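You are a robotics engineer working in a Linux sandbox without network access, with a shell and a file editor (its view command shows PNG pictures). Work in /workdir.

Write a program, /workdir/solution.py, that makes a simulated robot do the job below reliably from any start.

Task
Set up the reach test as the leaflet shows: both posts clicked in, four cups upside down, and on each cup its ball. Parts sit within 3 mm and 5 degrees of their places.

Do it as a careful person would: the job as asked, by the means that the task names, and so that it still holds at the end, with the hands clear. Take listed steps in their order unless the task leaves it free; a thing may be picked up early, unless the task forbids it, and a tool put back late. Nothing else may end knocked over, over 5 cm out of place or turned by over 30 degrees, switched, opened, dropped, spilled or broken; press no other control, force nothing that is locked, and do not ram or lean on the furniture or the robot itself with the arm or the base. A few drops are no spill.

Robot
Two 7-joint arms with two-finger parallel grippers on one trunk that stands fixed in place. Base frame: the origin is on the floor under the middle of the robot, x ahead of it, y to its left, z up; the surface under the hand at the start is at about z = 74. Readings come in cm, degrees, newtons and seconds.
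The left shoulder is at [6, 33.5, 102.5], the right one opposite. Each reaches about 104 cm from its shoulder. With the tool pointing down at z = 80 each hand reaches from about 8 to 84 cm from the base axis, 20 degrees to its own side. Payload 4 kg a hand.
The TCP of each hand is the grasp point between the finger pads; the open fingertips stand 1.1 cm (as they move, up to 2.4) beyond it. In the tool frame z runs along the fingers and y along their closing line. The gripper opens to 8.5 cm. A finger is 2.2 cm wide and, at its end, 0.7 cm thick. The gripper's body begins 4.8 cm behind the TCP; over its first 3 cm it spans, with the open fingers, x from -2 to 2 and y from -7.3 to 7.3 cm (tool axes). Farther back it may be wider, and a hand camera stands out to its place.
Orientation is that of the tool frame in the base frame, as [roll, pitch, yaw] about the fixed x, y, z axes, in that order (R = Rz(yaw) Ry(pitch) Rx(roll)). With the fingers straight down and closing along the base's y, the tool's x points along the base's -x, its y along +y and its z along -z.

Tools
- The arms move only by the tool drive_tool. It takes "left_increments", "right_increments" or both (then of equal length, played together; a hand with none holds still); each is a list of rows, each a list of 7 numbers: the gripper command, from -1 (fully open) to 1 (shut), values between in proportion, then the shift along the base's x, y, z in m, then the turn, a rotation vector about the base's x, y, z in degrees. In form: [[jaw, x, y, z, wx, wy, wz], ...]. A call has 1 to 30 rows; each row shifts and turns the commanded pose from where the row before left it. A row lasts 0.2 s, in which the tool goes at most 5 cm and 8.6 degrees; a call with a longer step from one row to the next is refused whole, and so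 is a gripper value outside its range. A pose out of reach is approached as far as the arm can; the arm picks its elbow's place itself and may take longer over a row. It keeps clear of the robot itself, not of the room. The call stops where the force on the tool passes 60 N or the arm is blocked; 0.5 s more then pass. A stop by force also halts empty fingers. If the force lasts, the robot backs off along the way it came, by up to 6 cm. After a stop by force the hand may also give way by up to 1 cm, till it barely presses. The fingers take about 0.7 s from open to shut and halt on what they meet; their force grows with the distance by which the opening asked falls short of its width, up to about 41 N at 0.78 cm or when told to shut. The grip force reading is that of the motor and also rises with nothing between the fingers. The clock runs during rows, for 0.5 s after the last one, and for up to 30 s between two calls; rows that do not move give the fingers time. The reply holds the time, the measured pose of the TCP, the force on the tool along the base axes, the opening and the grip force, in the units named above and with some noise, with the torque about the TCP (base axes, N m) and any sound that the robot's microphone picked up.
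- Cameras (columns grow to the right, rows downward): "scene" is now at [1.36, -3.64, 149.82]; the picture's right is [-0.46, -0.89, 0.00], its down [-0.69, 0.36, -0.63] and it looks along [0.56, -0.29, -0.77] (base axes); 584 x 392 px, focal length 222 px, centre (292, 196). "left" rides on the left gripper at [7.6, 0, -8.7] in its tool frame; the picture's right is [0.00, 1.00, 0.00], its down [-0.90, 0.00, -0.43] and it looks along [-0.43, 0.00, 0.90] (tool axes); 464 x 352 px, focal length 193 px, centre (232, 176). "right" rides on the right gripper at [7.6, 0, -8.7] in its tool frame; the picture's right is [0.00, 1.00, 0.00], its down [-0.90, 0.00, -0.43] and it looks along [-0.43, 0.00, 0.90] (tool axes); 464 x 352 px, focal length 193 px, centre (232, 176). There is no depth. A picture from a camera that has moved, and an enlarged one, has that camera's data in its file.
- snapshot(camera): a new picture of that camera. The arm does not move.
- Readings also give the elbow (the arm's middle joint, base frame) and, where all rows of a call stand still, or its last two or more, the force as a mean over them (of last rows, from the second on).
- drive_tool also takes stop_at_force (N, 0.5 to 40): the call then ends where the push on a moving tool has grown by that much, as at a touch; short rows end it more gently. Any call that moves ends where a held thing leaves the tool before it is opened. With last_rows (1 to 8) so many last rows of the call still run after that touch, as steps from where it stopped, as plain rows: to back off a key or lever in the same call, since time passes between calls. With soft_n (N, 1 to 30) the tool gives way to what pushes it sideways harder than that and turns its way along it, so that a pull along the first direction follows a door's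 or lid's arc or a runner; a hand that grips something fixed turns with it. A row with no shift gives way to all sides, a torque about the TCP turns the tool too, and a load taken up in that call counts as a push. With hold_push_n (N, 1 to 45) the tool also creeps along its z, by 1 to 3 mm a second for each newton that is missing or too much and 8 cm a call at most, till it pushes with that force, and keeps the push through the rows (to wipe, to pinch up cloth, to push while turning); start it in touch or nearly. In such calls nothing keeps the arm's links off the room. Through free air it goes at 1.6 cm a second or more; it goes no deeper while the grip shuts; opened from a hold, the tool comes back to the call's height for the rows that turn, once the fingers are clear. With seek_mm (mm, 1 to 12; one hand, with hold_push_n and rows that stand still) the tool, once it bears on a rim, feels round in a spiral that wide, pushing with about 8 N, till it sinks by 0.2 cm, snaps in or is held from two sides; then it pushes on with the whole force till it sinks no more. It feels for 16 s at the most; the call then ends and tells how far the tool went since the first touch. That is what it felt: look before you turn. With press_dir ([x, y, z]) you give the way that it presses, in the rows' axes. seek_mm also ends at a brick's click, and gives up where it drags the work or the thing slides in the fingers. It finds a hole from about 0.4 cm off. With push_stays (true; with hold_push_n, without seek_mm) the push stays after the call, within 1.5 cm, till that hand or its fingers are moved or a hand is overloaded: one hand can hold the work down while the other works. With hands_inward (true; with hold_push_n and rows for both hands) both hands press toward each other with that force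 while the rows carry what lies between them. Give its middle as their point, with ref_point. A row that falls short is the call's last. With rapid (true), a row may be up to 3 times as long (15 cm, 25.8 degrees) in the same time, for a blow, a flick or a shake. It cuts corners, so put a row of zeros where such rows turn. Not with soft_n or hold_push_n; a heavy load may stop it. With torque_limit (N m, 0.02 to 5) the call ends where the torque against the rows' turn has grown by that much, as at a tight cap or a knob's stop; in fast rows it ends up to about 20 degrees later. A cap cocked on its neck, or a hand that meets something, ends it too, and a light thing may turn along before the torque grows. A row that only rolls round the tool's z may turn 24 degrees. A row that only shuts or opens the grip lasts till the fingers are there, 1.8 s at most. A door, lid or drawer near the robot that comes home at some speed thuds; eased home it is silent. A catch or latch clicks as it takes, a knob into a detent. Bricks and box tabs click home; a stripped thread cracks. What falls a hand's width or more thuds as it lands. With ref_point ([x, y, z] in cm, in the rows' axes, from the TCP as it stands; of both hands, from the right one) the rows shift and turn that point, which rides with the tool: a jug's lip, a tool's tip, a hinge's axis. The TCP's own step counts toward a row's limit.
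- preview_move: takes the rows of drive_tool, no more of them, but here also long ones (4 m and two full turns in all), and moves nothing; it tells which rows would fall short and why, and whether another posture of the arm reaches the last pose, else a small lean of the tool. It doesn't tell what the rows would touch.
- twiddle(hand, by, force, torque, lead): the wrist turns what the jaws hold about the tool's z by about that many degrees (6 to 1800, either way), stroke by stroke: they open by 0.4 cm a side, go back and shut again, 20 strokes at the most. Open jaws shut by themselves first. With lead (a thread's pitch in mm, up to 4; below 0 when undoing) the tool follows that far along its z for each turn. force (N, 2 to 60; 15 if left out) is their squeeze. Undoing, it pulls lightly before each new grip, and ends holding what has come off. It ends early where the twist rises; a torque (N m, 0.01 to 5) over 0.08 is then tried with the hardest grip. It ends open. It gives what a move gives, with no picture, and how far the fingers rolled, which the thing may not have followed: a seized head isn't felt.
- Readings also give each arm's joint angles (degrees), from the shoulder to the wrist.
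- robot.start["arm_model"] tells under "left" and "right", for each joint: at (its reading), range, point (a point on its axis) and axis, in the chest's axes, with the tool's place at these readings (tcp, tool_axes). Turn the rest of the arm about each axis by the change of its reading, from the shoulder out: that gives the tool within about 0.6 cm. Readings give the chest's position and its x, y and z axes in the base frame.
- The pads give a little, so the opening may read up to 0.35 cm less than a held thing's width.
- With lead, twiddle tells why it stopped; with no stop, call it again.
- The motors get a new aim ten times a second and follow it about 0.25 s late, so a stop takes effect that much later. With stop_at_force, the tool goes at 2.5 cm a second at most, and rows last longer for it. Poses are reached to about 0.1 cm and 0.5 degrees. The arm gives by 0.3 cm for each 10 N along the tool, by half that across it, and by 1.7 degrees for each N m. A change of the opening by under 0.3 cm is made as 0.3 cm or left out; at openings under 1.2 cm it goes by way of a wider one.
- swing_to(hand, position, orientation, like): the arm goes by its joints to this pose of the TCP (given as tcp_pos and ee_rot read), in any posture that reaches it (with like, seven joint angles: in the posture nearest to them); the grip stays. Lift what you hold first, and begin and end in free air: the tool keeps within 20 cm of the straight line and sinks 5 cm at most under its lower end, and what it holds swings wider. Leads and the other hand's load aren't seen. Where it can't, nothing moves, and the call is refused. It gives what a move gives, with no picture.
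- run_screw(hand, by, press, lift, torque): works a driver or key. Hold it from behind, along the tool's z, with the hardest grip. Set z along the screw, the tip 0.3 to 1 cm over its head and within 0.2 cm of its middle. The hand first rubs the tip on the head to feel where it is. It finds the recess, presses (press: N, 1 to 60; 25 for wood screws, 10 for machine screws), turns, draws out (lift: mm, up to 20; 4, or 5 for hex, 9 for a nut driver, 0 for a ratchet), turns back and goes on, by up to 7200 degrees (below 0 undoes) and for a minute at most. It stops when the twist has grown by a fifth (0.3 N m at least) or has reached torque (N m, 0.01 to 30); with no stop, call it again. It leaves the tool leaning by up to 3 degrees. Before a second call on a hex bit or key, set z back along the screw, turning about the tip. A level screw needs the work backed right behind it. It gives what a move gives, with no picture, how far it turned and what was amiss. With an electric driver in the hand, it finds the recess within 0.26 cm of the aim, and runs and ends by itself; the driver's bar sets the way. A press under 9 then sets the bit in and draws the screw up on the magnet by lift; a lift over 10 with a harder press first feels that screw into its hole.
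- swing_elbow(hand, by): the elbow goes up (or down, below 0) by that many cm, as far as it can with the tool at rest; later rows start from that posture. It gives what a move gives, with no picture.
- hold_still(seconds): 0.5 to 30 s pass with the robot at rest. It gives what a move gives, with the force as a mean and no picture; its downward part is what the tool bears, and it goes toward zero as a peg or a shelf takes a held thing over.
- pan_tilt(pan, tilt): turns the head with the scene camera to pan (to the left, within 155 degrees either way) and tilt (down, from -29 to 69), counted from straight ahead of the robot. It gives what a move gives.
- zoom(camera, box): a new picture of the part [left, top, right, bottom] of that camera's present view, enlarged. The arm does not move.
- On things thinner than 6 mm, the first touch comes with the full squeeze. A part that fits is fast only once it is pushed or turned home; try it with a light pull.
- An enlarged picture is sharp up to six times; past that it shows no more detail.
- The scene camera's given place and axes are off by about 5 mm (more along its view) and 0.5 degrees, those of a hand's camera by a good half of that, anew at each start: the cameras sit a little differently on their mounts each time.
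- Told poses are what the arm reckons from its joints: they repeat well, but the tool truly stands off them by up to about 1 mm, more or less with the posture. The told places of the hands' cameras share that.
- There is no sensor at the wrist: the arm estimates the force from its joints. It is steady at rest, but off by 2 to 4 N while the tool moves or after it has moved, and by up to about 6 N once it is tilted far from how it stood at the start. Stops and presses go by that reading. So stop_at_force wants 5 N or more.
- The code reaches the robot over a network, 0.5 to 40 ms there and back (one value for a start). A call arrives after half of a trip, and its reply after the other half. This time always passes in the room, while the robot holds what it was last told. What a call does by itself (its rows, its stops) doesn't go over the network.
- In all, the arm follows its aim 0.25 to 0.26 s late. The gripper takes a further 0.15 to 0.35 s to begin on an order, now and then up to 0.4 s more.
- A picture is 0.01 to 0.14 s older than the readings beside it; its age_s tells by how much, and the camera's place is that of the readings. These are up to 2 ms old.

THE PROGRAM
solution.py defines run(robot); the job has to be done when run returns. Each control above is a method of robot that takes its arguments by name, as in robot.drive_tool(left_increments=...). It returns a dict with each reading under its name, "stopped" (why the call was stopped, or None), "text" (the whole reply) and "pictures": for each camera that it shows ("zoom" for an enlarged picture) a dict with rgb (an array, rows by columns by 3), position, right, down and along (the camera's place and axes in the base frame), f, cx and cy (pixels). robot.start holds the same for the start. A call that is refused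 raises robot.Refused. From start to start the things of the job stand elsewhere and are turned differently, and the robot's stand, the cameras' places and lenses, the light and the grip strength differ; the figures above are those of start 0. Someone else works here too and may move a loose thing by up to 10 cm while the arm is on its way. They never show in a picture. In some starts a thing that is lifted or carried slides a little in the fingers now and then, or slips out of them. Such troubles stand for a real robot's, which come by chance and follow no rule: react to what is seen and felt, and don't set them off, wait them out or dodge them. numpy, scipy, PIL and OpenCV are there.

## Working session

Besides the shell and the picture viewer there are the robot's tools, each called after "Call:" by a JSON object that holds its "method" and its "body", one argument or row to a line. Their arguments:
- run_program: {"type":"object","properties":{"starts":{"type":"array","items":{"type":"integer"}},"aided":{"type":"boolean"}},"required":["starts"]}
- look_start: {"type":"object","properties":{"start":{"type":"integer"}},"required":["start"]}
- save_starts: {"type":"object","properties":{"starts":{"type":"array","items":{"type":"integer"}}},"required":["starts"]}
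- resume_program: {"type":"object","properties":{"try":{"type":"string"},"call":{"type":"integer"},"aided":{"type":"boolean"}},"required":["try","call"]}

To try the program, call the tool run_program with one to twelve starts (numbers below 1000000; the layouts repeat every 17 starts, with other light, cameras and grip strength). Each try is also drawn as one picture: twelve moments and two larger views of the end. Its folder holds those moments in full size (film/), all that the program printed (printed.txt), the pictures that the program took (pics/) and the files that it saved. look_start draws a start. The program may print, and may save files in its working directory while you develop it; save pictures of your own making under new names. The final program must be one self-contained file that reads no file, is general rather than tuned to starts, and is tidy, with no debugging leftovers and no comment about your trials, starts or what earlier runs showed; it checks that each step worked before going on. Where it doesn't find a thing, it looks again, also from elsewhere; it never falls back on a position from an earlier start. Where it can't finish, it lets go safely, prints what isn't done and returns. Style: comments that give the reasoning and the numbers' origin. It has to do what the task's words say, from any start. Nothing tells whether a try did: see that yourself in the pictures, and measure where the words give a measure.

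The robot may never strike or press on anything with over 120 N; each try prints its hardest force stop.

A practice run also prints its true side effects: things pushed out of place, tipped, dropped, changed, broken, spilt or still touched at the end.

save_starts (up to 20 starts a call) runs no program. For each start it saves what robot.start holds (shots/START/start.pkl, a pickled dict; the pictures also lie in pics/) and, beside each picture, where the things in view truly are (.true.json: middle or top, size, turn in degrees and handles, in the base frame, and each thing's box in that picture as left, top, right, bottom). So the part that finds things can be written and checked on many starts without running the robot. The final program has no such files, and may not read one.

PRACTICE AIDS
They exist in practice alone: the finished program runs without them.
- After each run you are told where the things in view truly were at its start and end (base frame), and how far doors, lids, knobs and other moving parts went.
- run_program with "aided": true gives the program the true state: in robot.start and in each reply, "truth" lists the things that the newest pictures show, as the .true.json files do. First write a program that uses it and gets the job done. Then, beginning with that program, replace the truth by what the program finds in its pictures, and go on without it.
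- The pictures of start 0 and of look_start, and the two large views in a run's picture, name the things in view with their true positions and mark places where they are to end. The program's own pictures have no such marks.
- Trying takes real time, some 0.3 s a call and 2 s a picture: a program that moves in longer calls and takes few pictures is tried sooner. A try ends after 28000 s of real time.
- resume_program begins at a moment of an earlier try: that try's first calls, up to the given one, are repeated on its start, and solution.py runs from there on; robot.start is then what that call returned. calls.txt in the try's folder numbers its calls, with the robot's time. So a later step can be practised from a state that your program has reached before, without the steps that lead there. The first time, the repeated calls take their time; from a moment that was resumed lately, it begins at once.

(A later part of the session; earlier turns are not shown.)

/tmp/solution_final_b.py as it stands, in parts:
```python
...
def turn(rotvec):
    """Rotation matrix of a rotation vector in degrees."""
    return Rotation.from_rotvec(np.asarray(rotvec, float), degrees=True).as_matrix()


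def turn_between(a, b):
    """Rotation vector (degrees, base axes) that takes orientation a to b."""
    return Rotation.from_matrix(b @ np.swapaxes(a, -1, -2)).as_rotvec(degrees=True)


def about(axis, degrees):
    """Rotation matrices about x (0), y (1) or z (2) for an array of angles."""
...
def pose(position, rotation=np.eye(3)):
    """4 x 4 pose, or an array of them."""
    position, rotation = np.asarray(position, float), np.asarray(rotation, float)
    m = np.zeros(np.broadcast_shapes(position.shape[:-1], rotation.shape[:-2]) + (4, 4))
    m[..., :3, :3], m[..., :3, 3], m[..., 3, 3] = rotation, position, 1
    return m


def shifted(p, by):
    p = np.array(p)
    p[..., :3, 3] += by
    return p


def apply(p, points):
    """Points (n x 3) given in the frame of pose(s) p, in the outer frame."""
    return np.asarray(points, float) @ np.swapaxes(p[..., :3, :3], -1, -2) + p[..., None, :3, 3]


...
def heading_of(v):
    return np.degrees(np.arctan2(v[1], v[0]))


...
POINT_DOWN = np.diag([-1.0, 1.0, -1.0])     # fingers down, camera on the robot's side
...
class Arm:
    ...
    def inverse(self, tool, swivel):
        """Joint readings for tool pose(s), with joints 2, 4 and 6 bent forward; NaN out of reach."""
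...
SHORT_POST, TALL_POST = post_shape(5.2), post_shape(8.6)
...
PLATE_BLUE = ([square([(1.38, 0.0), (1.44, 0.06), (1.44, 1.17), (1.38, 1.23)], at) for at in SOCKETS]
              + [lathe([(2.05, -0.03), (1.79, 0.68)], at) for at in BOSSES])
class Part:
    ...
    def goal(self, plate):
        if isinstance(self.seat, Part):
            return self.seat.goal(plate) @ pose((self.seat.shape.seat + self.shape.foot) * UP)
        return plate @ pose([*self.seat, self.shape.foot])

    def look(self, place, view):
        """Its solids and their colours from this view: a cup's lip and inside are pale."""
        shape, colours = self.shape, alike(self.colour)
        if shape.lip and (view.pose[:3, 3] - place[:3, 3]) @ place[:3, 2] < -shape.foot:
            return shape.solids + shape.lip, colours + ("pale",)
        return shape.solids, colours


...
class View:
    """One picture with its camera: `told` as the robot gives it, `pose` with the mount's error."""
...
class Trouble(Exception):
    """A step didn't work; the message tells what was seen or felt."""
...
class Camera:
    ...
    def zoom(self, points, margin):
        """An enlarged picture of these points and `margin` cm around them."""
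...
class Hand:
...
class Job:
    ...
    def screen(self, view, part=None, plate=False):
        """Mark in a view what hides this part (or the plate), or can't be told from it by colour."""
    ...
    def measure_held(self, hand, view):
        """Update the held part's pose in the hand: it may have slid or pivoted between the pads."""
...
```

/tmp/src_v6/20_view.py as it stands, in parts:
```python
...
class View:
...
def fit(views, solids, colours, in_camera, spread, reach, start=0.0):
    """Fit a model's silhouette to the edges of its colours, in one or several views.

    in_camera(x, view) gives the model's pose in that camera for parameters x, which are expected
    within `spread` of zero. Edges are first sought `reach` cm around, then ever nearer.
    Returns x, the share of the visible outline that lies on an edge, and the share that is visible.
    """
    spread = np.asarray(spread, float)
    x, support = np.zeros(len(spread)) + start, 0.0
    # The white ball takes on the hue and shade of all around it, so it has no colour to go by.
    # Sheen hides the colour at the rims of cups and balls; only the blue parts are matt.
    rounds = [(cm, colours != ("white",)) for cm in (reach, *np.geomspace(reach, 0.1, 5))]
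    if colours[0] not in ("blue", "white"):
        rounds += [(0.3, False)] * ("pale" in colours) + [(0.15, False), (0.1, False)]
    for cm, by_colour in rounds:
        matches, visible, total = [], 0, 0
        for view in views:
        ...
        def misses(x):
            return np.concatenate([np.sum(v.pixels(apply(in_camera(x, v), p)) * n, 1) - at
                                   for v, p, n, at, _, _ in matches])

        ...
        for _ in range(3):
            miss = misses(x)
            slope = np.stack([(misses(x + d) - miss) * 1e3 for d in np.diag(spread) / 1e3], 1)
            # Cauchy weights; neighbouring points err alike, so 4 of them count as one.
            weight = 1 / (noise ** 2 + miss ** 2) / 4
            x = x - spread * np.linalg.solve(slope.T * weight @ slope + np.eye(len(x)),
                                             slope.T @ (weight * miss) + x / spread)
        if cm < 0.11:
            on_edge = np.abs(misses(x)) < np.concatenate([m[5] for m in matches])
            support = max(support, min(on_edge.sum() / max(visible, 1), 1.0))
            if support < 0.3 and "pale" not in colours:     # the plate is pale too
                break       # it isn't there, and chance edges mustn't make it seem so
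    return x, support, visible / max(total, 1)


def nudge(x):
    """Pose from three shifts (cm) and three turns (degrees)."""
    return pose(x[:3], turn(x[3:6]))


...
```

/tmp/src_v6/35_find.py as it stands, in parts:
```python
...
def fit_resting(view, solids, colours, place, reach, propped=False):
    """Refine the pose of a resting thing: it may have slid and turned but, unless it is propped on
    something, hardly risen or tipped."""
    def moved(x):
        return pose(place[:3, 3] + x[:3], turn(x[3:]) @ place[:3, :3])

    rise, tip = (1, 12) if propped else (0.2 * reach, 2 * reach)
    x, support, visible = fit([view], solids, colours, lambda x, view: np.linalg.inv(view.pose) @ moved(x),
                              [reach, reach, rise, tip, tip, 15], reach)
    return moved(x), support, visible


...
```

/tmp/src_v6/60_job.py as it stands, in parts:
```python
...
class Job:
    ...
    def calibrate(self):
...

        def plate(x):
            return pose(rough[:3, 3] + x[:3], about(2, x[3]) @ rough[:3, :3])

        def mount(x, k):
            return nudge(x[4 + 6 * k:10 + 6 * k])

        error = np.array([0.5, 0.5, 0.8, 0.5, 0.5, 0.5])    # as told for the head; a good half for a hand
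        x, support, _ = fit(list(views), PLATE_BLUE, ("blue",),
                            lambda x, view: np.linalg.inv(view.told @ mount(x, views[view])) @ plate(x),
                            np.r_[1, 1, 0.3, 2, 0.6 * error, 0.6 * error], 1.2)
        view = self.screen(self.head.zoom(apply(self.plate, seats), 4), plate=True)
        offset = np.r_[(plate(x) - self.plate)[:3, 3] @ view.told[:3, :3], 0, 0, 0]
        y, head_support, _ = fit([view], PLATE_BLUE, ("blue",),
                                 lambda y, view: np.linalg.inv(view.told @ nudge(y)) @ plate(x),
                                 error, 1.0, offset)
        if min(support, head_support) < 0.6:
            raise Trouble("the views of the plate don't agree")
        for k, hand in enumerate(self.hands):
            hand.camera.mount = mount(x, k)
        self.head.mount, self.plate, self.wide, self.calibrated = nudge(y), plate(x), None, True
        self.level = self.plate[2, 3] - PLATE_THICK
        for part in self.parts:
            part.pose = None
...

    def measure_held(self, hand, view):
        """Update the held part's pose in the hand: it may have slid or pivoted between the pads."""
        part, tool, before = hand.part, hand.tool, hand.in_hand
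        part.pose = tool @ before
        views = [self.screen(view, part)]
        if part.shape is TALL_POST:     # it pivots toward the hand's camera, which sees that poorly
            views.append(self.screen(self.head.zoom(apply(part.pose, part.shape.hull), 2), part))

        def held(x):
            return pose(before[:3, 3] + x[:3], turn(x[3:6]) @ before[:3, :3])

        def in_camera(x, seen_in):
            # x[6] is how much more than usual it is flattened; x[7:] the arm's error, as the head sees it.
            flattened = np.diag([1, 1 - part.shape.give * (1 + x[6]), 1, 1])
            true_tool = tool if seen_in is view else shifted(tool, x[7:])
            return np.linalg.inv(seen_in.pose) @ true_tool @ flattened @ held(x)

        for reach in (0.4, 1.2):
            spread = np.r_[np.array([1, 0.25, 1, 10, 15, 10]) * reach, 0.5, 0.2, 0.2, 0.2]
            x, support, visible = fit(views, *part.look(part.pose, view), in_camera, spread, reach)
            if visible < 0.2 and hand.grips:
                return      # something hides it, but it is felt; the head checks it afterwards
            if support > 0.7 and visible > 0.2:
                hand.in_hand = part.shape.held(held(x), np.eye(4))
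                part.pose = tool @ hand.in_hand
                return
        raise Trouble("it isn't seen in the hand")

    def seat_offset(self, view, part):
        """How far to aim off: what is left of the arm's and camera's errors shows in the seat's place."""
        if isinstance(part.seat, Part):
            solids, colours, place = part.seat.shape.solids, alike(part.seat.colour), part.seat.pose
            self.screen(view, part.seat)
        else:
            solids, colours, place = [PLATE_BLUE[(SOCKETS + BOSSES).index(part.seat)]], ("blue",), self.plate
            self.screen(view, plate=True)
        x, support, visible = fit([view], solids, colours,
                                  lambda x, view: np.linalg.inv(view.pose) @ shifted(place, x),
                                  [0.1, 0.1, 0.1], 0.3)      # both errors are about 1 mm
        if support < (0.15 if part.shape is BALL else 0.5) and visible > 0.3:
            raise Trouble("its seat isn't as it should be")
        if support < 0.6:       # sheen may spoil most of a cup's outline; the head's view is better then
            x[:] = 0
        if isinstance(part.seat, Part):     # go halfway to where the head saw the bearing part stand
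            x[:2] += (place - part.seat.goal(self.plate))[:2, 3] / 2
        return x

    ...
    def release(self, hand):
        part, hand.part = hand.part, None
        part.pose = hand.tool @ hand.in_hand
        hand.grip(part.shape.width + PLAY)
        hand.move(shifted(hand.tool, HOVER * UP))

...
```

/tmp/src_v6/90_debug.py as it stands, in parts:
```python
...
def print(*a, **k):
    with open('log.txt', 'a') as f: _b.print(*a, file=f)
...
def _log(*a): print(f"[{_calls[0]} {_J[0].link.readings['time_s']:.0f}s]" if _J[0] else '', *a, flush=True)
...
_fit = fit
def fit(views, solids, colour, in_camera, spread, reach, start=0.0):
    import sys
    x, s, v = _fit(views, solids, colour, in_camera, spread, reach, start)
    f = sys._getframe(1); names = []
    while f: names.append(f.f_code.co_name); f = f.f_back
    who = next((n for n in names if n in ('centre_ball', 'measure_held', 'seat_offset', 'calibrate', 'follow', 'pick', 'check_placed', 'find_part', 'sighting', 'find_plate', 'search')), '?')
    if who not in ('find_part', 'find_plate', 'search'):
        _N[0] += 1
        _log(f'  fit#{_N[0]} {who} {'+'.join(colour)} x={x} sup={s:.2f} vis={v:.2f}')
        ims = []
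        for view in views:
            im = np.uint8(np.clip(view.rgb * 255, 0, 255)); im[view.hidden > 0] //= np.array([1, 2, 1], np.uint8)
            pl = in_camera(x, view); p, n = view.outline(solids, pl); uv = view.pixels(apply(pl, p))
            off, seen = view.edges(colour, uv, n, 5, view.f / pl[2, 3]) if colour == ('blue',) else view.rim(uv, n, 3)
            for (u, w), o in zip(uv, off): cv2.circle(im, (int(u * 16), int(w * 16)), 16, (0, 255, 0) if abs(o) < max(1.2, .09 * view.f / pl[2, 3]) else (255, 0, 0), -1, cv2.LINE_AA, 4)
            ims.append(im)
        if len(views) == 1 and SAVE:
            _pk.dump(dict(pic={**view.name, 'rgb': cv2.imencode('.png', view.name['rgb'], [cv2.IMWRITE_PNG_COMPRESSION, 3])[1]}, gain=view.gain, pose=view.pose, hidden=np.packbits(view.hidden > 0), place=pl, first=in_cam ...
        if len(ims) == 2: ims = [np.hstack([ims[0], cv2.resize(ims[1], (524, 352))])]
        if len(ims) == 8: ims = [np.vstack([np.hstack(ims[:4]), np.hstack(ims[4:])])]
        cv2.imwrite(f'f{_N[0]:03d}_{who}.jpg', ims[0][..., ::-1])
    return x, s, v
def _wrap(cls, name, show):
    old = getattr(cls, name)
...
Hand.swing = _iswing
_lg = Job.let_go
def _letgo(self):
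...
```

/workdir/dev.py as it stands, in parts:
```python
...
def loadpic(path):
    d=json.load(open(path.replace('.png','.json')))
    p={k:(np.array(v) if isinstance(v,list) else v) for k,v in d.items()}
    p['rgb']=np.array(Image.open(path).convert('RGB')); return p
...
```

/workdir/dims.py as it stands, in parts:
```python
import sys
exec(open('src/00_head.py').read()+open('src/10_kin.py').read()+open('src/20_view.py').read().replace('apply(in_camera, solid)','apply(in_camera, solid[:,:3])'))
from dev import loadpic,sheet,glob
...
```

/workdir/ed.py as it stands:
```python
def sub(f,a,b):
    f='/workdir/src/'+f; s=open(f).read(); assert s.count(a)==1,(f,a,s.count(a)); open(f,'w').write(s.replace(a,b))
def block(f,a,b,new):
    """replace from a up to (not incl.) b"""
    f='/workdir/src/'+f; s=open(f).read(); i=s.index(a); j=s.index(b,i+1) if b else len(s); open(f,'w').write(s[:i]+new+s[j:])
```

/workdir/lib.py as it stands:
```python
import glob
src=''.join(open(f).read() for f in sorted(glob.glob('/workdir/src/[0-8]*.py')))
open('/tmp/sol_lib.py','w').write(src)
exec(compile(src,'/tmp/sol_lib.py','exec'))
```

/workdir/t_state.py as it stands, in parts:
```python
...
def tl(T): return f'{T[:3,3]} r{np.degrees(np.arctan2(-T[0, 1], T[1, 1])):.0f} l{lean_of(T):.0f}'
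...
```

```bash
cd /workdir && for s in 313 319 323; do echo == $s; grep -E "^[A-Z]" runs/062_start$s/log.txt | cut -c1-120; done; grep -n -m45 -A0 "" runs/062_start313/log.txt | tail -28 | cut -c1-175
```

```text
== 313
Black cup: the left arm's swing was stopped: stopped (left hand): the held thing left the tool; the commanded pose is no
Red cup: the left arm's swing was stopped: stopped (left hand): the held thing left the tool; the commanded pose is now 
The reach test is set up.
== 319
The reach test is set up.
== 323
The reach test is set up.
18:[29 60s] way right [ 69.07 -23.77  83.11] roll -103 lean -17 sw 15 legs 1 (0.1)
19:[31 62s]   fit#3 follow blue x=[-0.01 -0.02 -0.01 -0.2  -0.32 -0.07] sup=0.99 vis=1.00
20:[34 66s]   fit#4 pick blue x=[ 0.01  0.02  0.02  0.1   0.57 -0.18] sup=0.99 vis=1.00
21:[35 68s] grip 0.00 -> 5.36 F 30.7 (0.0)
22:[36 69s] way right [ 59.47 -18.43  89.05] roll -90 lean 60 sw 45 legs 3 (0.2)
23:[42 75s]   fit#5 measure_held blue x=[ 0.09  0.02  0.17  0.33  0.2  -0.59  0.    0.06  0.1   0.03] sup=0.99 vis=0.63
24:[42 75s]   fit#6 seat_offset blue x=[-0.02 -0.03 -0.04] sup=1.00 vis=1.00
25:[47 79s]   fit#7 measure_held blue x=[-0.02  0.06  0.04  0.18 -1.38  0.03  0.    0.04  0.15 -0.  ] sup=0.96 vis=0.54
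26:[48 82s]     drive_tool right z 83.26 F [-5.1, -0.3, 19.1] stopped: None []
27:[49 84s]     drive_tool right z 83.15 F [-7.8, -1.9, 28.6] stopped: None ['heard: snap']
28:[50 85s]     drive_tool right z 83.15 F [-0.8, -1.5, 1.8] stopped: stopped in row 2 (right hand): the force on the tool changed by as much as was asked; the commanded pose 
29:[51 86s]     drive_tool right z 83.15 F [-1.1, -1.5, -0.6] stopped: stopped in row 5 (right hand): the force on the tool changed by as much as was asked; the commanded pose
30:[53 89s] way right [ 52.   -34.   113.92] roll -60 lean -0 sw 0 legs 1 (0.1)
31:[56 92s]   fit#8 check_placed blue x=[ 0.01 -0.01  0.    0.12 -0.11 -0.86] sup=1.00 vis=0.69
32:[56 92s] choose short post at [64.87 -6.14 78.17] tilt 0 seated=True cost 4.8 right [64.6  -6.09 78.64] roll -11 lean 30 sw -15 (0.2)
33:[57 94s] way right [64.6  -6.09 84.64] roll -11 lean 30 sw -15 legs 1 (0.1)
34:[59 98s]   fit#9 follow blue x=[ 0.92  0.09  0.04 -0.06 -0.01  1.87] sup=0.05 vis=1.00
35:[59 98s]   fit#10 follow blue x=[ 0.92  0.09  0.04 -0.06 -0.01  1.87] sup=0.05 vis=1.00
36:[59 98s]   fit#11 follow blue x=[ 0.92  0.09  0.04 -0.06 -0.01  1.87] sup=0.05 vis=1.00
37:[59 98s]   fit#12 follow blue x=[ 0.76 -0.16  1.34 -5.03 -4.09 -8.47] sup=0.09 vis=1.00
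38:[59 98s]   fit#13 follow blue x=[ 0.74 -0.16  1.34 -5.69 -4.33 -8.34] sup=0.09 vis=1.00
39:[59 98s]   fit#14 follow blue x=[ 0.8  -0.18  1.38 -5.6  -7.02  0.69] sup=0.09 vis=1.00
40:[59 98s]   fit#15 follow blue x=[ 0.29 -0.17  0.78 -9.16 -4.25  6.11] sup=0.10 vis=1.00
41:[59 98s]   fit#16 follow blue x=[  0.2   -0.24   0.73 -14.79  -3.64   8.38] sup=0.09 vis=1.00
42:[59 98s]   fit#17 follow blue x=[ 0.36 -0.14  0.84 -4.7  -3.62  7.61] sup=0.08 vis=1.00
43:[59 98s]   fit#18 follow blue x=[ 0.81  0.06  0.91 -3.73  0.61 -3.  ] sup=0.05 vis=1.00
44:[59 98s]   fit#19 follow blue x=[ 0.81  0.06  0.91 -3.73  0.61 -3.  ] sup=0.05 vis=1.00
45:[59 98s]   fit#20 follow blue x=[ 0.81  0.06  0.91 -3.73  0.61 -3.  ] sup=0.05 vis=1.00
```

```bash
cd /workdir && ls runs/061_start319/pics | grep png | sed -n 20,62p | tr '\n' ' '; cat > t_twist.py <<'EOF'
from t_state import *
def setup(s,side):
    run=f'runs/062_start{s}'
    st=pickle.load(open(sorted(glob.glob(run+'/state*.pkl'),key=lambda f:int(f.split('state')[1][:-4]))[1],'rb'))
    j=Job(types.SimpleNamespace(start=st['start'])); j.plate,j.level=st['plate'],st['level']
    for c,m in zip((j.head,j.hands[0].camera,j.hands[1].camera),st['mounts']): c.mount=m
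    return j,j.hands[side]
def load(j,h,run,n):
    v=View(loadpic(f'runs/{run}/pics/{n:03d}_zoom.png'),h.camera.gain,h.camera.mount)
    T=v.told@np.linalg.inv(h.camera.offset)
    j.link.readings.update({h.side+'_tcp_pos':T[:3,3],h.side+'_ee_rot':Rotation.from_matrix(T[:3,:3]).as_euler('xyz',True),h.side+'_joint angles':h.arm.inverse(T,45),h.side+'_grip_width':5.36})
    return v,T
if __name__=='__main__':
    j,h=setup(313,1); p=j.parts[0]; o=j.hands[0]; T=pose([52, 34, 114], about(2, 60) @ POINT_DOWN)
    j.link.readings.update({'left_tcp_pos':T[:3,3],'left_ee_rot':Rotation.from_matrix(T[:3,:3]).as_euler('xyz',True),'left_joint angles':o.arm.inverse(T,0)})
    for n in (52,55,65,74,83,91,102):
        v,T=load(j,h,'061_start313',n); hv=View(loadpic(f'runs/061_start313/pics/{n+1:03d}_zoom.png'),j.head.gain,j.head.mount)
        j.head.zoom=lambda *a:hv
        g=p.goal(j.plate); print(n,tl(T))
        for roll in (-30,-15,0,15,30):
            h.part=p; h.asked=0; h.in_hand=np.linalg.inv(T)@pose([g[0,3],g[1,3],T[2,3]-0.25],g[:3,:3]@about(2,roll))
            log=[]; f0=fit
            def fit(*a,**k): r=f0(*a,**k); log.append(r[1]); return r
            import lib; lib.fit=fit
            try: j.measure_held(h,v); P=p.pose; print('   ',roll,'->',round(float(heading_of(P[:3,0])),1),P[:3,3].round(2).tolist(),'tilt',np.degrees(P[:2,2]),np.round(log,3).tolist())
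            except Trouble as e: print('   ',roll,e,log)
            lib.fit=fit=f0
EOF
OMP_NUM_THREADS=1 python t_twist.py
```

```text
055_zoom.png 059_zoom.png 063_zoom.png 074_zoom.png 075_zoom.png 077_zoom.png 078_zoom.png 082_zoom.png 083_zoom.png 088_zoom.png 089_zoom.png 094_zoom.png 095_zoom.png 099_zoom.png 100_zoom.png 102_zoom.png 103_zoom.png 108_zoom.png 109_zoom.png 111_zoom.png 112_zoom.png 119_zoom.png 120_zoom.png 123_zoom.png 124_zoom.png 129_zoom.png 130_zoom.png 132_zoom.png 133_zoom.png 154_zoom.png 161_zoom.png 164_zoom.png 175_zoom.png 176_zoom.png 180_zoom.png 181_zoom.png 190_zoom.png 191_zoom.png 195_zoom.png 198_zoom.png 204_zoom.png 208_zoom.png 217_zoom.png 52 [ 59.4 -18.6  87.5] r-90 l45
    -30 -> -8.4 [59.18, -18.87, 86.77] tilt [0.4 3.8] [0.616, 0.844]
    -15 -> -8.9 [59.21, -18.89, 86.77] tilt [0.8 3.8] [0.874]
    0 -> 4.5 [59.36, -18.85, 86.77] tilt [0.3 3.7] [1.0]
    15 -> 7.9 [59.37, -18.89, 86.76] tilt [0.  3.6] [1.0]
    30 -> 8.5 [59.37, -18.9, 86.76] tilt [0.  3.6] [1.0]
55 [ 59.5 -18.6  87.8] r-94 l41
    -30 -> -13.3 [59.2, -18.83, 87.05] tilt [ 0.4 -0.1] [0.635, 0.825]
    -15 -> -13.3 [59.21, -18.84, 87.05] tilt [ 0.6 -0. ] [0.841]
    0 -> 0.9 [59.39, -18.79, 87.06] tilt [-0.  -0.1] [1.0]
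    15 -> 3.6 [59.39, -18.83, 87.05] tilt [-0.2 -0.1] [0.992]
    30 -> 3.3 [59.39, -18.83, 87.05] tilt [-0.2 -0.1] [0.634, 0.992]
65 [ 59.5 -18.7  87.1] r-95 l41
    -30 -> -16.8 [59.26, -19.17, 86.31] tilt [1.  0.8] [0.79]
    -15 -> -15.0 [59.26, -19.03, 86.33] tilt [0.7 0.4] [0.828]
    0 -> 0.0 [59.45, -18.85, 86.36] tilt [ 0.  -0.3] [1.0]
    15 -> 3.3 [59.45, -18.95, 86.34] tilt [-0.1  0.1] [1.0]
    30 -> 3.0 [59.45, -18.94, 86.35] tilt [-0.1  0.1] [0.621, 1.0]
74 [ 59.4 -18.8  86.5] r-95 l41
    -30 -> -20.4 [59.2, -19.39, 85.69] tilt [1.3 1.4] [0.761]
    -15 -> -14.7 [59.17, -19.08, 85.75] tilt [0.7 0.2] [0.875]
    0 -> 0.2 [59.35, -18.89, 85.78] tilt [-0.  -0.4] [0.983]
    15 -> 3.3 [59.35, -19.01, 85.77] tilt [-0.1  0. ] [1.0]
    30 -> 3.1 [59.34, -19.01, 85.77] tilt [-0.1  0. ] [0.607, 1.0]
83 [ 59.5 -18.6  87.7] r-95 l41
    -30 -> -16.0 [59.23, -18.94, 86.93] tilt [1.4 0.5] [0.831]
    -15 -> -13.6 [59.22, -18.8, 86.96] tilt [1.2 0.1] [0.843]
    0 -> 1.0 [59.4, -18.73, 86.97] tilt [ 0.5 -0.1] [1.0]
    15 -> 3.3 [59.4, -18.76, 86.96] tilt [ 0.4 -0.1] [1.0]
    30 -> 3.0 [59.4, -18.76, 86.96] tilt [ 0.4 -0.1] [0.582, 1.0]
91 [ 59.4 -18.8  87.2] r-95 l41
    -30 -> -18.0 [59.17, -19.17, 86.41] tilt [1.1 0.6] [0.775]
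    -15 -> -14.2 [59.14, -19.04, 86.43] tilt [0.7 0.3] [0.862]
    0 -> 0.4 [59.31, -18.96, 86.44] tilt [0. 0.] [1.0]
    15 -> 2.8 [59.31, -19.01, 86.44] tilt [-0.1  0.1] [1.0]
    30 -> 2.5 [59.31, -19.0, 86.44] tilt [-0.1  0.1] [0.576, 1.0]
102 [ 59.5 -18.5  86.5] r-95 l41
    -30 -> -20.0 [59.22, -19.23, 85.69] tilt [1.1 2. ] [0.829]
    -15 -> -14.6 [59.21, -18.83, 85.76] tilt [0.6 0.6] [0.874]
    0 -> 0.3 [59.39, -18.63, 85.79] tilt [-0.1 -0.1] [0.983]
    15 -> 4.1 [59.39, -18.78, 85.77] tilt [-0.2  0.4] [1.0]
    30 -> 3.8 [59.39, -18.76, 85.77] tilt [-0.2  0.4] [0.645, 1.0]
```

```bash
cd /workdir && python - <<'EOF'
import cv2, numpy as np
def im(n,box,k=3):
    a=cv2.imread(f'/workdir/runs/061_start313/pics/{n}_zoom.png'); x,y=box
    return cv2.resize(np.uint8(np.clip(a[y:y+130,x:x+140]*1.6,0,255)),None,fx=k,fy=k,interpolation=cv2.INTER_CUBIC)
cv2.imwrite('/workdir/v/a.png',np.vstack([np.hstack([im('055',(160,60)),im('062',(160,0)),im('088',(160,0))]),np.hstack([im('056',(220,200)),im('063',(220,180)),im('089',(220,180))])]))
EOF
for n in 055 062 071 079 088 097; do cat runs/061_start313/pics/${n}_zoom.json; echo; done; sed -n 40,56p runs/061_start313/calls.txt | tr '\n' ';'
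```

```text
{"position": [60.23, -7.2, 89.2], "right": [0.997, -0.0774, -0.0021], "down": [-0.0288, -0.3957, 0.918], "along": [-0.0718, -0.9152, -0.3968], "f": 273.5, "cx": 231.4, "cy": 235.8, "age_s": 0.019}
{"position": [60.3, -7.25, 85.82], "right": [0.996, -0.089, 0.005], "down": [-0.0392, -0.3864, 0.9215], "along": [-0.08, -0.918, -0.3883], "f": 404.6, "cx": 230.0, "cy": 177.5, "age_s": 0.025}
{"position": [60.37, -7.26, 85.82], "right": [0.9961, -0.0885, -0.0031], "down": [-0.0315, -0.3863, 0.9219], "along": [-0.0828, -0.9182, -0.3876], "f": 404.8, "cx": 230.5, "cy": 176.9, "age_s": 0.018}
{"position": [60.36, -7.16, 85.99], "right": [0.9966, -0.0818, 0.0065], "down": [-0.038, -0.3889, 0.9205], "along": [-0.0729, -0.9177, -0.3906], "f": 403.7, "cx": 230.7, "cy": 178.0, "age_s": 0.044}
{"position": [60.55, -7.41, 86.01], "right": [0.9951, -0.0989, -0.0022], "down": [-0.0368, -0.3904, 0.9199], "along": [-0.0918, -0.9153, -0.3921], "f": 405.7, "cx": 229.0, "cy": 178.0, "age_s": 0.017}
{"position": [60.44, -7.1, 86.01], "right": [0.9959, -0.0908, -0.0015], "down": [-0.0342, -0.3894, 0.9204], "along": [-0.0842, -0.9166, -0.3909], "f": 405.0, "cx": 230.0, "cy": 177.3, "age_s": 0.017}
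40 75.2 s drive_tool;41 75.2 s zoom;42 75.3 s zoom;43 76.2 s drive_tool;44 76.2 s zoom;45 76.2 s zoom;46 77.0 s drive_tool;47 77.7 s drive_tool;48 78.8 s drive_tool;49 80.9 s drive_tool;50 80.9 s zoom;51 80.9 s zoom;52 81.8 s drive_tool;53 81.8 s zoom;54 81.9 s zoom;55 82.6 s drive_tool;56 83.7 s drive_tool;
```

View /workdir/v/a.png

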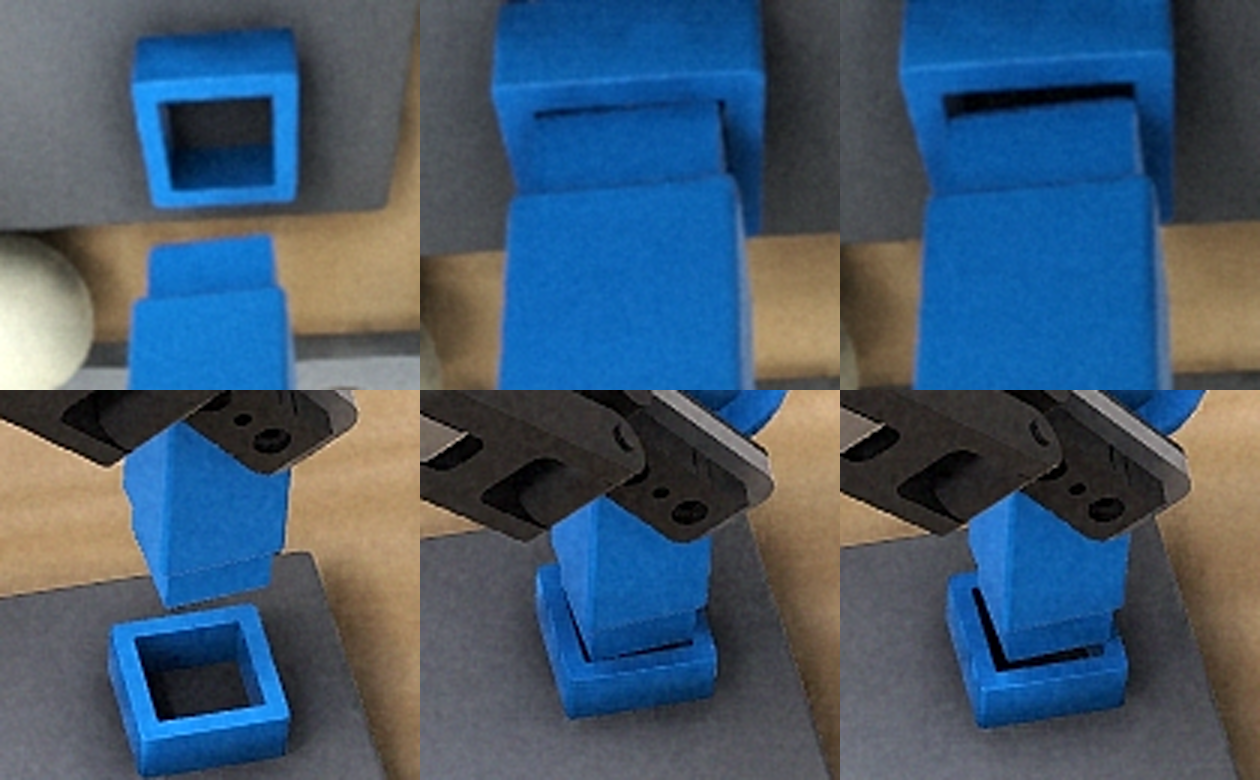

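```bash
cd /workdir && python - <<'EOF'
import cv2, numpy as np
def im(n):
    a=cv2.imread(f'/workdir/runs/061_start319/pics/{n:03d}_zoom.png')
    return cv2.resize(np.uint8(np.clip(a*1.3,0,255)),(464,352))
cv2.imwrite('/workdir/v/a.png',np.vstack([np.hstack([im(77),im(82),im(88)]),np.hstack([im(99),im(108),im(119)]),np.hstack([im(78),im(83),im(109)])]))
EOF
for n in 074 077 082 088 094 099 108 119 129; do cat runs/061_start319/pics/${n}_zoom.json | cut -c1-150; echo; done
```

```text
{"position": [52.48, -23.86, 85.28], "right": [-0.0049, 1.0, 0.0034], "down": [0.0786, -0.003, 0.997], "along": [0.9969, 0.0051, -0.0786], "f": 264.1,

{"position": [52.51, -24.85, 85.68], "right": [-0.0865, 0.9963, 0.0065], "down": [0.1288, 0.0047, 0.9917], "along": [0.9879, 0.0865, -0.1287], "f": 26

{"position": [52.67, -25.11, 82.32], "right": [-0.1166, 0.9932, 0.0065], "down": [0.1282, 0.0086, 0.9917], "along": [0.9849, 0.1164, -0.1283], "f": 39

{"position": [52.59, -25.12, 85.25], "right": [-0.1103, 0.9939, 0.0069], "down": [0.1294, 0.0074, 0.9915], "along": [0.9854, 0.1102, -0.1294], "f": 26

{"position": [52.49, -24.84, 86.45], "right": [-0.0874, 0.9962, -0.0008], "down": [0.2085, 0.0191, 0.9778], "along": [0.9741, 0.0852, -0.2093], "f": 2

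{"position": [52.62, -24.82, 83.9], "right": [-0.0891, 0.9959, -0.0107], "down": [0.2091, 0.0292, 0.9775], "along": [0.9738, 0.0849, -0.2109], "f": 41

{"position": [52.44, -24.74, 83.93], "right": [-0.0741, 0.9973, -0.0059], "down": [0.2104, 0.0214, 0.9774], "along": [0.9748, 0.0711, -0.2115], "f": 4

{"position": [52.63, -24.9, 83.81], "right": [-0.1, 0.995, -0.0027], "down": [0.2093, 0.0237, 0.9776], "along": [0.9727, 0.0971, -0.2106], "f": 410.7,

{"position": [52.38, -24.82, 83.89], "right": [-0.0842, 0.9965, -0.0032], "down": [0.2094, 0.0209, 0.9776], "along": [0.9742, 0.0816, -0.2105], "f": 4
```

View /workdir/v/a.png

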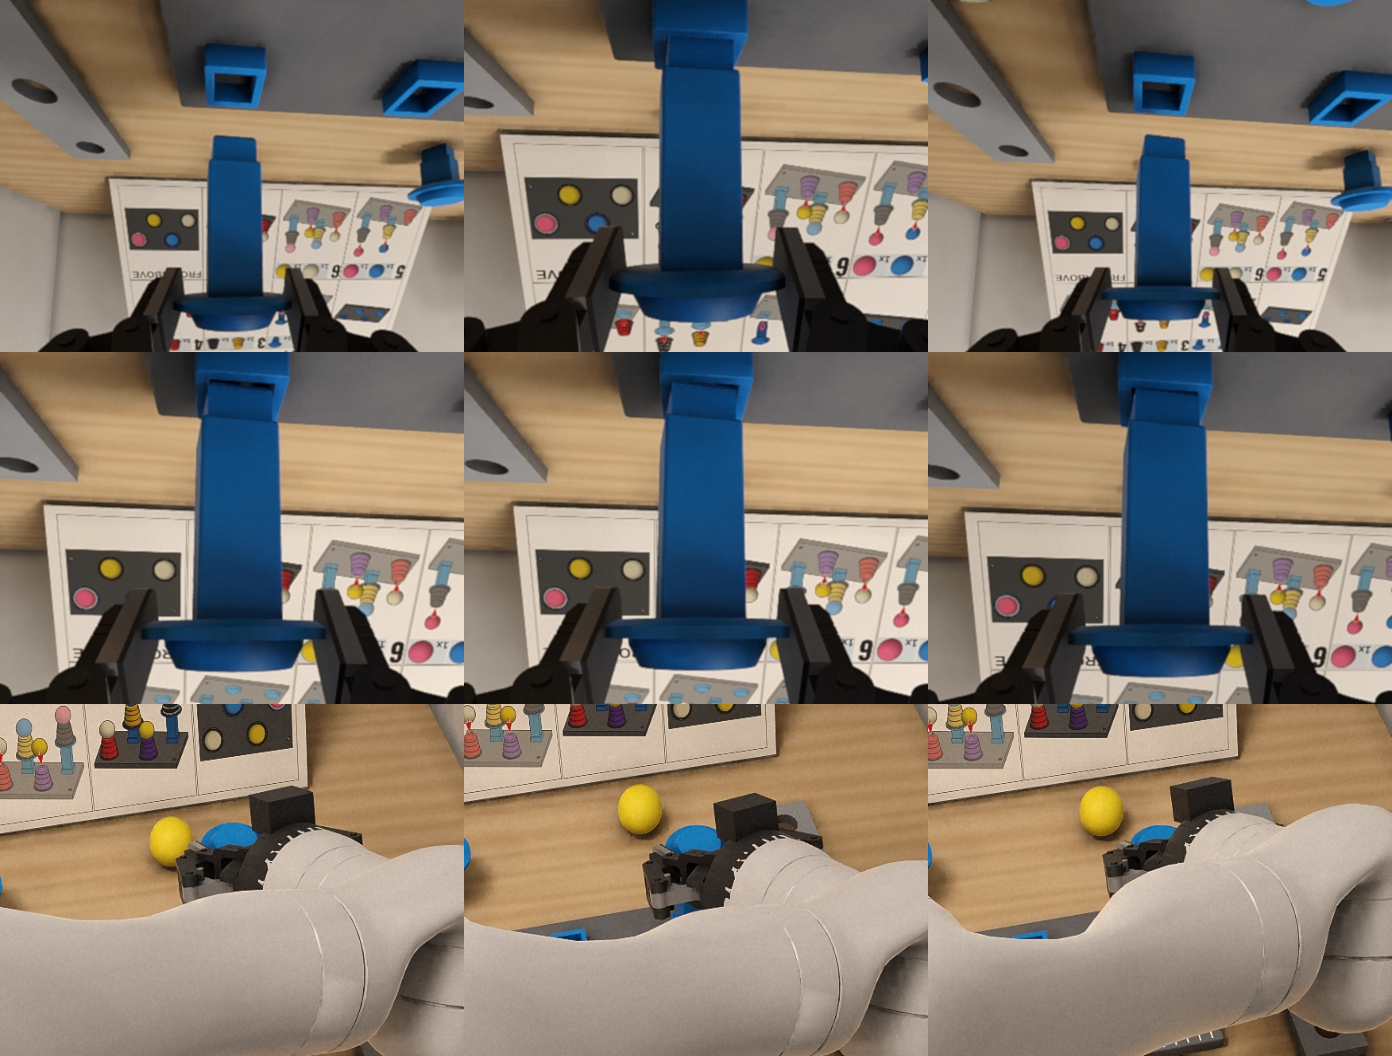

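```bash
cd /workdir && python - <<'EOF'
from ed import *
sub('20_view.py','''            on_edge = np.abs(misses(x)) < np.concatenate([m[5] for m in matches])
            support = max(support, min(on_edge.sum() / max(visible, 1), 1.0))''','''            off = np.abs(misses(x)) / np.concatenate([m[5] for m in matches])
            global RMS; RMS = np.mean(np.minimum(off, 1) ** 2)
            on_edge = off < 1
            support = max(support, min(on_edge.sum() / max(visible, 1), 1.0))''')
EOF
cat > t_twist2.py <<'EOF'
from t_twist import *
import lib
for s,side,ns in ((313,1,(52,55,74,102)),(319,1,(74,77,88,94,102,111,123))):
    j,h=setup(s,side); p=j.parts[0]; o=j.hands[1-side]; T=pose([52, 34*o.outward, 114], about(2, 60*o.outward) @ POINT_DOWN)
    j.link.readings.update({o.side+'_tcp_pos':T[:3,3],o.side+'_ee_rot':Rotation.from_matrix(T[:3,:3]).as_euler('xyz',True),o.side+'_joint angles':o.arm.inverse(T,0)})
    for n in ns:
        v,T=load(j,h,f'061_start{s}',n); hv=View(loadpic(f'runs/061_start{s}/pics/{n+1:03d}_zoom.png'),j.head.gain,j.head.mount)
        if s==319: hv.rgb[:]=np.nan; hv._hsv[:]=0; j.screen0=j.screen
        j.head.zoom=lambda *a:hv
        if s==319:
            def scr(view,part=None,plate=False):
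                r=Job.screen(j,view,part,plate)
                if view is hv: view.hidden[:]=1
                return r
            j.screen=scr
        g=p.goal(j.plate); out=f'{n} {tl(T)}:'
        for roll in (-16,-8,0,8,16):
            h.part=p; h.asked=0; h.in_hand=np.linalg.inv(T)@pose([g[0,3],g[1,3],T[2,3]-0.4],g[:3,:3]@about(2,roll))
            log=[]; f0=lib.fit
            def ff(*a,**k): r=f0(*a,**k); log.append((r[1],lib.RMS)); return r
            lib.fit=ff
            try: j.measure_held(h,v); P=p.pose; out+=f' | {float(heading_of(P[:3,0])):5.1f} s{log[-1][0]:.3f} r{log[-1][1]:.3f}'
            except Trouble as e: out+=' | fail'
            lib.fit=f0
        print(out)
EOF
OMP_NUM_THREADS=1 python t_twist2.py
```

```text
52 [ 59.4 -18.6  87.5] r-90 l45: |  -9.1 s0.858 r0.266 |  -8.0 s0.875 r0.251 |   4.5 s1.000 r0.071 |   7.6 s1.000 r0.043 |   7.9 s1.000 r0.040
55 [ 59.5 -18.6  87.8] r-94 l41: | -13.4 s0.850 r0.266 |  -0.2 s0.985 r0.080 |   0.9 s1.000 r0.065 |   3.4 s0.992 r0.037 |   3.6 s0.992 r0.039
74 [ 59.4 -18.8  86.5] r-95 l41: | -14.6 s0.864 r0.231 |  -0.8 s0.983 r0.077 |   0.2 s0.983 r0.079 |   3.1 s1.000 r0.038 |   3.4 s1.000 r0.036
102 [ 59.5 -18.5  86.5] r-95 l41: | -15.3 s0.867 r0.243 |  -0.9 s1.000 r0.080 |   0.3 s0.983 r0.075 |   3.9 s1.000 r0.028 |   4.1 s1.000 r0.031
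74 [ 63.8 -23.9  87.6] r0 l60: |  -8.6 s0.845 r0.289 |  -7.7 s0.924 r0.153 |   4.5 s0.817 r0.277 |   5.0 s0.823 r0.292 |   5.2 s0.818 r0.284
77 [ 63.9 -24.   87.4] r5 l57: |  -2.7 s0.985 r0.055 |  -2.7 s0.985 r0.056 |  -2.7 s0.984 r0.058 |   8.9 s0.864 r0.195 |  13.6 s0.823 r0.236
88 [ 63.9 -24.   87. ] r6 l57: |  -3.9 s0.968 r0.081 |  -3.8 s0.968 r0.081 |  -3.8 s0.968 r0.081 |  13.0 s0.805 r0.272 |  13.6 s0.805 r0.266
94 [ 63.9 -24.   87.3] r5 l52: |  -4.9 s0.985 r0.055 |  -5.1 s0.969 r0.077 |  -4.5 s0.992 r0.060 |  11.1 s0.840 r0.217 |  11.7 s0.831 r0.225
102 [ 64.  -23.9  86.7] r6 l53: |  -4.6 s0.985 r0.058 |  -4.7 s0.992 r0.069 |  -4.3 s0.992 r0.071 |  11.8 s0.844 r0.237 |  12.3 s0.853 r0.235
111 [ 63.9 -23.9  87.7] r5 l52: |  -5.5 s0.977 r0.059 |  -5.1 s0.969 r0.058 |   5.0 s0.885 r0.199 |  10.8 s0.855 r0.200 |  11.2 s0.854 r0.205
123 [ 64.  -23.9  87.1] r5 l52: |  -5.7 s0.969 r0.101 |  -4.9 s0.977 r0.072 |  -4.6 s0.985 r0.074 |  11.5 s0.820 r0.229 |  11.8 s0.847 r0.222
```

```bash
cd /workdir && python - <<'EOF'
from ed import *
sub('20_view.py','''            global RMS; RMS = np.mean(np.minimum(off, 1) ** 2)
            on_edge = off < 1
            support = max(support, min(on_edge.sum() / max(visible, 1), 1.0))''','''            support = max(support, min(np.sum(off < 1) / max(visible, 1), 1.0))
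            snugness = np.sum(np.maximum(1 - off ** 2, 0)) / max(visible, 1)''')
sub('20_view.py','''    return x, support, visible / max(total, 1)''','''    return x, support, visible / max(total, 1), snugness''')
sub('20_view.py','''    Returns x, the share of the visible outline that lies on an edge, and the share that is visible.
''','''    Returns x; the support, which is the share of the visible outline that lies on an edge; the
    share that is visible; and the snugness, a support that also counts how closely it lies there.
''')
sub('20_view.py','''    x, support = np.zeros(len(spread)) + start, 0.0''','''    x, support, snugness = np.zeros(len(spread)) + start, 0.0, 0.0''')
sub('35_find.py','''    x, support, visible = fit([view], solids, colours, lambda x, view: np.linalg.inv(view.pose) @ moved(x),
                              [reach, reach, rise, tip, tip, 15], reach)''','''    x, support, visible, _ = fit([view], solids, colours, lambda x, view: np.linalg.inv(view.pose) @ moved(x),
                                 [reach, reach, rise, tip, tip, 15], reach)''')
sub('60_job.py','''        x, support, _ = fit(list(views), PLATE_BLUE, ("blue",),
                            lambda x, view: np.linalg.inv(view.told @ mount(x, views[view])) @ plate(x),
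                            np.r_[1, 1, 0.3, 2, 0.6 * error, 0.6 * error], 1.2)''','''        x, support, *_ = fit(list(views), PLATE_BLUE, ("blue",),
                             lambda x, view: np.linalg.inv(view.told @ mount(x, views[view])) @ plate(x),
                             np.r_[1, 1, 0.3, 2, 0.6 * error, 0.6 * error], 1.2)''')
sub('60_job.py','''        y, head_support, _ = fit([view], PLATE_BLUE, ("blue",),
                                 lambda y, view: np.linalg.inv(view.told @ nudge(y)) @ plate(x),
                                 error, 1.0, offset)''','''        y, head_support, *_ = fit([view], PLATE_BLUE, ("blue",),
                                  lambda y, view: np.linalg.inv(view.told @ nudge(y)) @ plate(x),
                                  error, 1.0, offset)''')
sub('60_job.py','''        x, support, visible = fit([view], solids, colours,
                                  lambda x, view: np.linalg.inv(view.pose) @ shifted(place, x),
                                  [0.1, 0.1, 0.1], 0.3)      # both errors are about 1 mm''','''        x, support, visible, _ = fit([view], solids, colours,
                                     lambda x, view: np.linalg.inv(view.pose) @ shifted(place, x),
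                                     [0.1, 0.1, 0.1], 0.3)      # both errors are about 1 mm''')
block('60_job.py','    def measure_held(self, hand, view):','    def seat_offset','''    def measure_held(self, hand, view):
        """Update the held part's pose in the hand: it may have slid, pivoted or twisted between the pads."""
        part, tool = hand.part, hand.tool
        part.pose = tool @ hand.in_hand
        views = [self.screen(view, part)]
        if part.shape is TALL_POST:     # it pivots toward the hand's camera, which sees that poorly
            views.append(self.screen(self.head.zoom(apply(part.pose, part.shape.hull), 2), part))

        def refit(twist, reach):
            def held(x):
                return pose(hand.in_hand[:3, 3] + x[:3], turn(x[3:6]) @ hand.in_hand[:3, :3] @ about(2, twist))

            def in_camera(x, seen_in):
                # x[6] is how much more than usual it is flattened; x[7:] the arm's error, seen from the head.
                flattened = np.diag([1, 1 - part.shape.give * (1 + x[6]), 1, 1])
                true_tool = tool if seen_in is view else shifted(tool, x[7:])
                return np.linalg.inv(seen_in.pose) @ true_tool @ flattened @ held(x)

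            spread = np.r_[np.array([1, 0.25, 1, 10, 15, 10]) * reach, 0.5, 0.2, 0.2, 0.2]
            x, support, visible, snugness = fit(views, *part.look(part.pose, view), in_camera, spread, reach)
            return snugness + 0.015 * (twist == 0), held(x), support, visible       # noise is about 0.01

        # A peg jams when twisted by 4 degrees. Face on, the outline hardly shows that much, nor which
        # way a larger twist goes; so the fit of a post also starts from either side.
        twists = (0, 10, -10) if part.shape.kind == "post" else (0,)
        for reach in (0.4, 1.2):
            _, in_hand, support, visible = max((refit(twist, reach) for twist in twists), key=lambda r: r[0])
            if visible < 0.2 and hand.grips:
                return      # something hides it, but it is felt; the head checks it afterwards
            if support > 0.7 and visible > 0.2:
                hand.in_hand = part.shape.held(in_hand, np.eye(4))
                part.pose = tool @ hand.in_hand
                return
        raise Trouble("it isn't seen in the hand")

''')
sub('90_debug.py','x, s, v = _fit(views','x, s, v, sn = _fit(views')
sub('90_debug.py',"sup={s:.2f} vis={v:.2f}')","sup={s:.2f} vis={v:.2f} snug={sn:.3f}')")
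sub('90_debug.py','    return x, s, v\n','    return x, s, v, sn\n')
sub('90_debug.py','_lg = Job.let_go','''_take = Hand.take
def _itake(self, part):
    _take(self, part)
    if _os.path.exists('/workdir/twist.txt') and part.shape.kind == 'post':
        r = np.random.default_rng(int(abs(self.tool[:3, 3].sum() * 1000))); t = r.choice([0, 1, -1]) * r.uniform(3, 14)
        self.in_hand = self.in_hand @ pose(np.zeros(3), about(2, t)); _log(f'Belief twisted by {t:.1f}', part.name)
Hand.take = _itake
_mh = Job.measure_held
def _imh(self, hand, view):
    b = hand.in_hand; _mh(self, hand, view)
    if hand.part.shape.kind == 'post': _log(f'Twist change {turn_between(b[:3, :3], hand.in_hand[:3, :3]) @ b[:3, 2]:.1f}', hand.part.name)
Job.measure_held = _imh
_ci = Job.click_in
def _ici(self, hand):
    r = _ci(self, hand); _log('Click', r)
    if r and hand.part.name == 'short post' and _os.path.exists('/workdir/twist.txt'): self.release(hand); raise KeyError('enough')
    return r
Job.click_in = _ici
_lg = Job.let_go''')
EOF
awk 'length>112 {print FILENAME": "FNR}' src/[0-8]*.py; sed -i 's/log.append((r\[1\],lib.RMS))/log.append((r[1],r[3]))/' t_twist2.py; OMP_NUM_THREADS=1 python t_twist2.py | sed -E 's/ s[0-9.]+ r[0-9.]+//g'; touch twist.txt; ./mk.sh
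```

```text
52 [ 59.4 -18.6  87.5] r-90 l45: |  -9.1 |   4.8 |   7.7 |   7.6 |   7.9
55 [ 59.5 -18.6  87.8] r-94 l41: |   0.1 |   3.2 |   3.4 |   3.4 |   3.6
74 [ 59.4 -18.8  86.5] r-95 l41: |  -0.5 |   2.9 |   3.2 |   3.1 |   3.4
102 [ 59.5 -18.5  86.5] r-95 l41: |  -0.4 |   3.5 |   3.9 |   3.9 |   4.1
74 [ 63.8 -23.9  87.6] r0 l60: |  -7.5 |  -7.7 |  -7.8 |   2.7 |   5.2
77 [ 63.9 -24.   87.4] r5 l57: |  -5.0 |   8.8 |  -2.7 |  -2.8 |  12.2
88 [ 63.9 -24.   87. ] r6 l57: |  -3.9 |   8.4 |  -4.9 |  -3.7 |  13.6
94 [ 63.9 -24.   87.3] r5 l52: |  -4.9 |  -5.1 |  -4.5 |  -4.6 |  11.7
102 [ 64.  -23.9  86.7] r6 l53: |  -4.6 |  -4.7 |  -4.3 |  -4.4 |  12.3
111 [ 63.9 -23.9  87.7] r5 l52: |  -5.5 |  -5.1 |  -5.2 |  -4.9 |  11.2
123 [ 64.  -23.9  87.1] r5 l52: |  -4.8 |  -4.9 |  -4.6 |  -4.7 |  11.8
1875 solution.py
```

```bash
cd /workdir && sed -e 's/for s,side,ns in .*/for s,side,ns in ((319,1,(77,88)),):/' -e 's/for roll in (-16,-8,0,8,16)/for roll in (-8,0)/' -e 's/log.append((r\[1\],r\[3\])); return r/print(r[0].round(2).tolist(),np.round(r[1:],3).tolist()); log.append((r[1],r[3])); return r/' t_twist2.py > t_twist3.py; OMP_NUM_THREADS=1 python t_twist3.py
```

```text
[0.04, -0.47, 0.03, -1.01, -2.88, -2.84, 0.0, 0.0, 0.0, 0.0] [0.626, 0.575, 0.502]
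[-0.02, -0.46, 0.13, -5.64, -1.45, -3.75, 0.0, 0.0, 0.0, 0.0] [0.856, 0.569, 0.795]
[0.13, -0.27, -0.1, -2.69, -4.13, -5.6, 0.0, 0.0, 0.0, 0.0] [0.473, 0.556, 0.365]
[-0.12, -0.67, 0.28, 2.2, -0.29, 1.48, 0.0, 0.0, 0.0, 0.0] [0.984, 0.561, 0.949]
[-0.02, -0.45, 0.12, 0.81, -1.69, 0.44, 0.0, 0.0, 0.0, 0.0] [0.862, 0.56, 0.792]
[0.11, -0.41, -0.07, -1.64, -3.78, -3.91, 0.0, 0.0, 0.0, 0.0] [0.561, 0.576, 0.444]
77 [ 63.9 -24.   87.4] r5 l57: |   8.8 s0.473 r0.365 |  -2.7 s0.561 r0.444
[0.12, -0.5, 0.43, -1.29, -5.04, -2.2, 0.0, 0.0, 0.0, 0.0] [0.656, 0.555, 0.5]
[0.09, -0.48, 0.49, -5.52, -4.1, -3.38, 0.0, 0.0, 0.0, 0.0] [0.852, 0.564, 0.695]
[0.19, -0.3, 0.32, -0.38, -6.17, -2.08, 0.0, 0.0, 0.0, 0.0] [0.468, 0.554, 0.381]
[-0.04, -0.4, 0.19, 2.29, -2.04, -1.34, 0.0, 0.0, 0.0, 0.0] [0.374, 0.567, 0.263]
[0.04, -0.47, 0.55, -2.92, -4.06, -1.36, 0.0, 0.0, 0.0, 0.0] [0.805, 0.566, 0.737]
[0.01, -0.61, 0.61, -4.18, -3.47, -3.07, 0.0, 0.0, 0.0, 0.0] [0.984, 0.556, 0.806]
88 [ 63.9 -24.   87. ] r6 l57: |   8.4 s0.468 r0.381 |  -4.9 s0.984 r0.806
```

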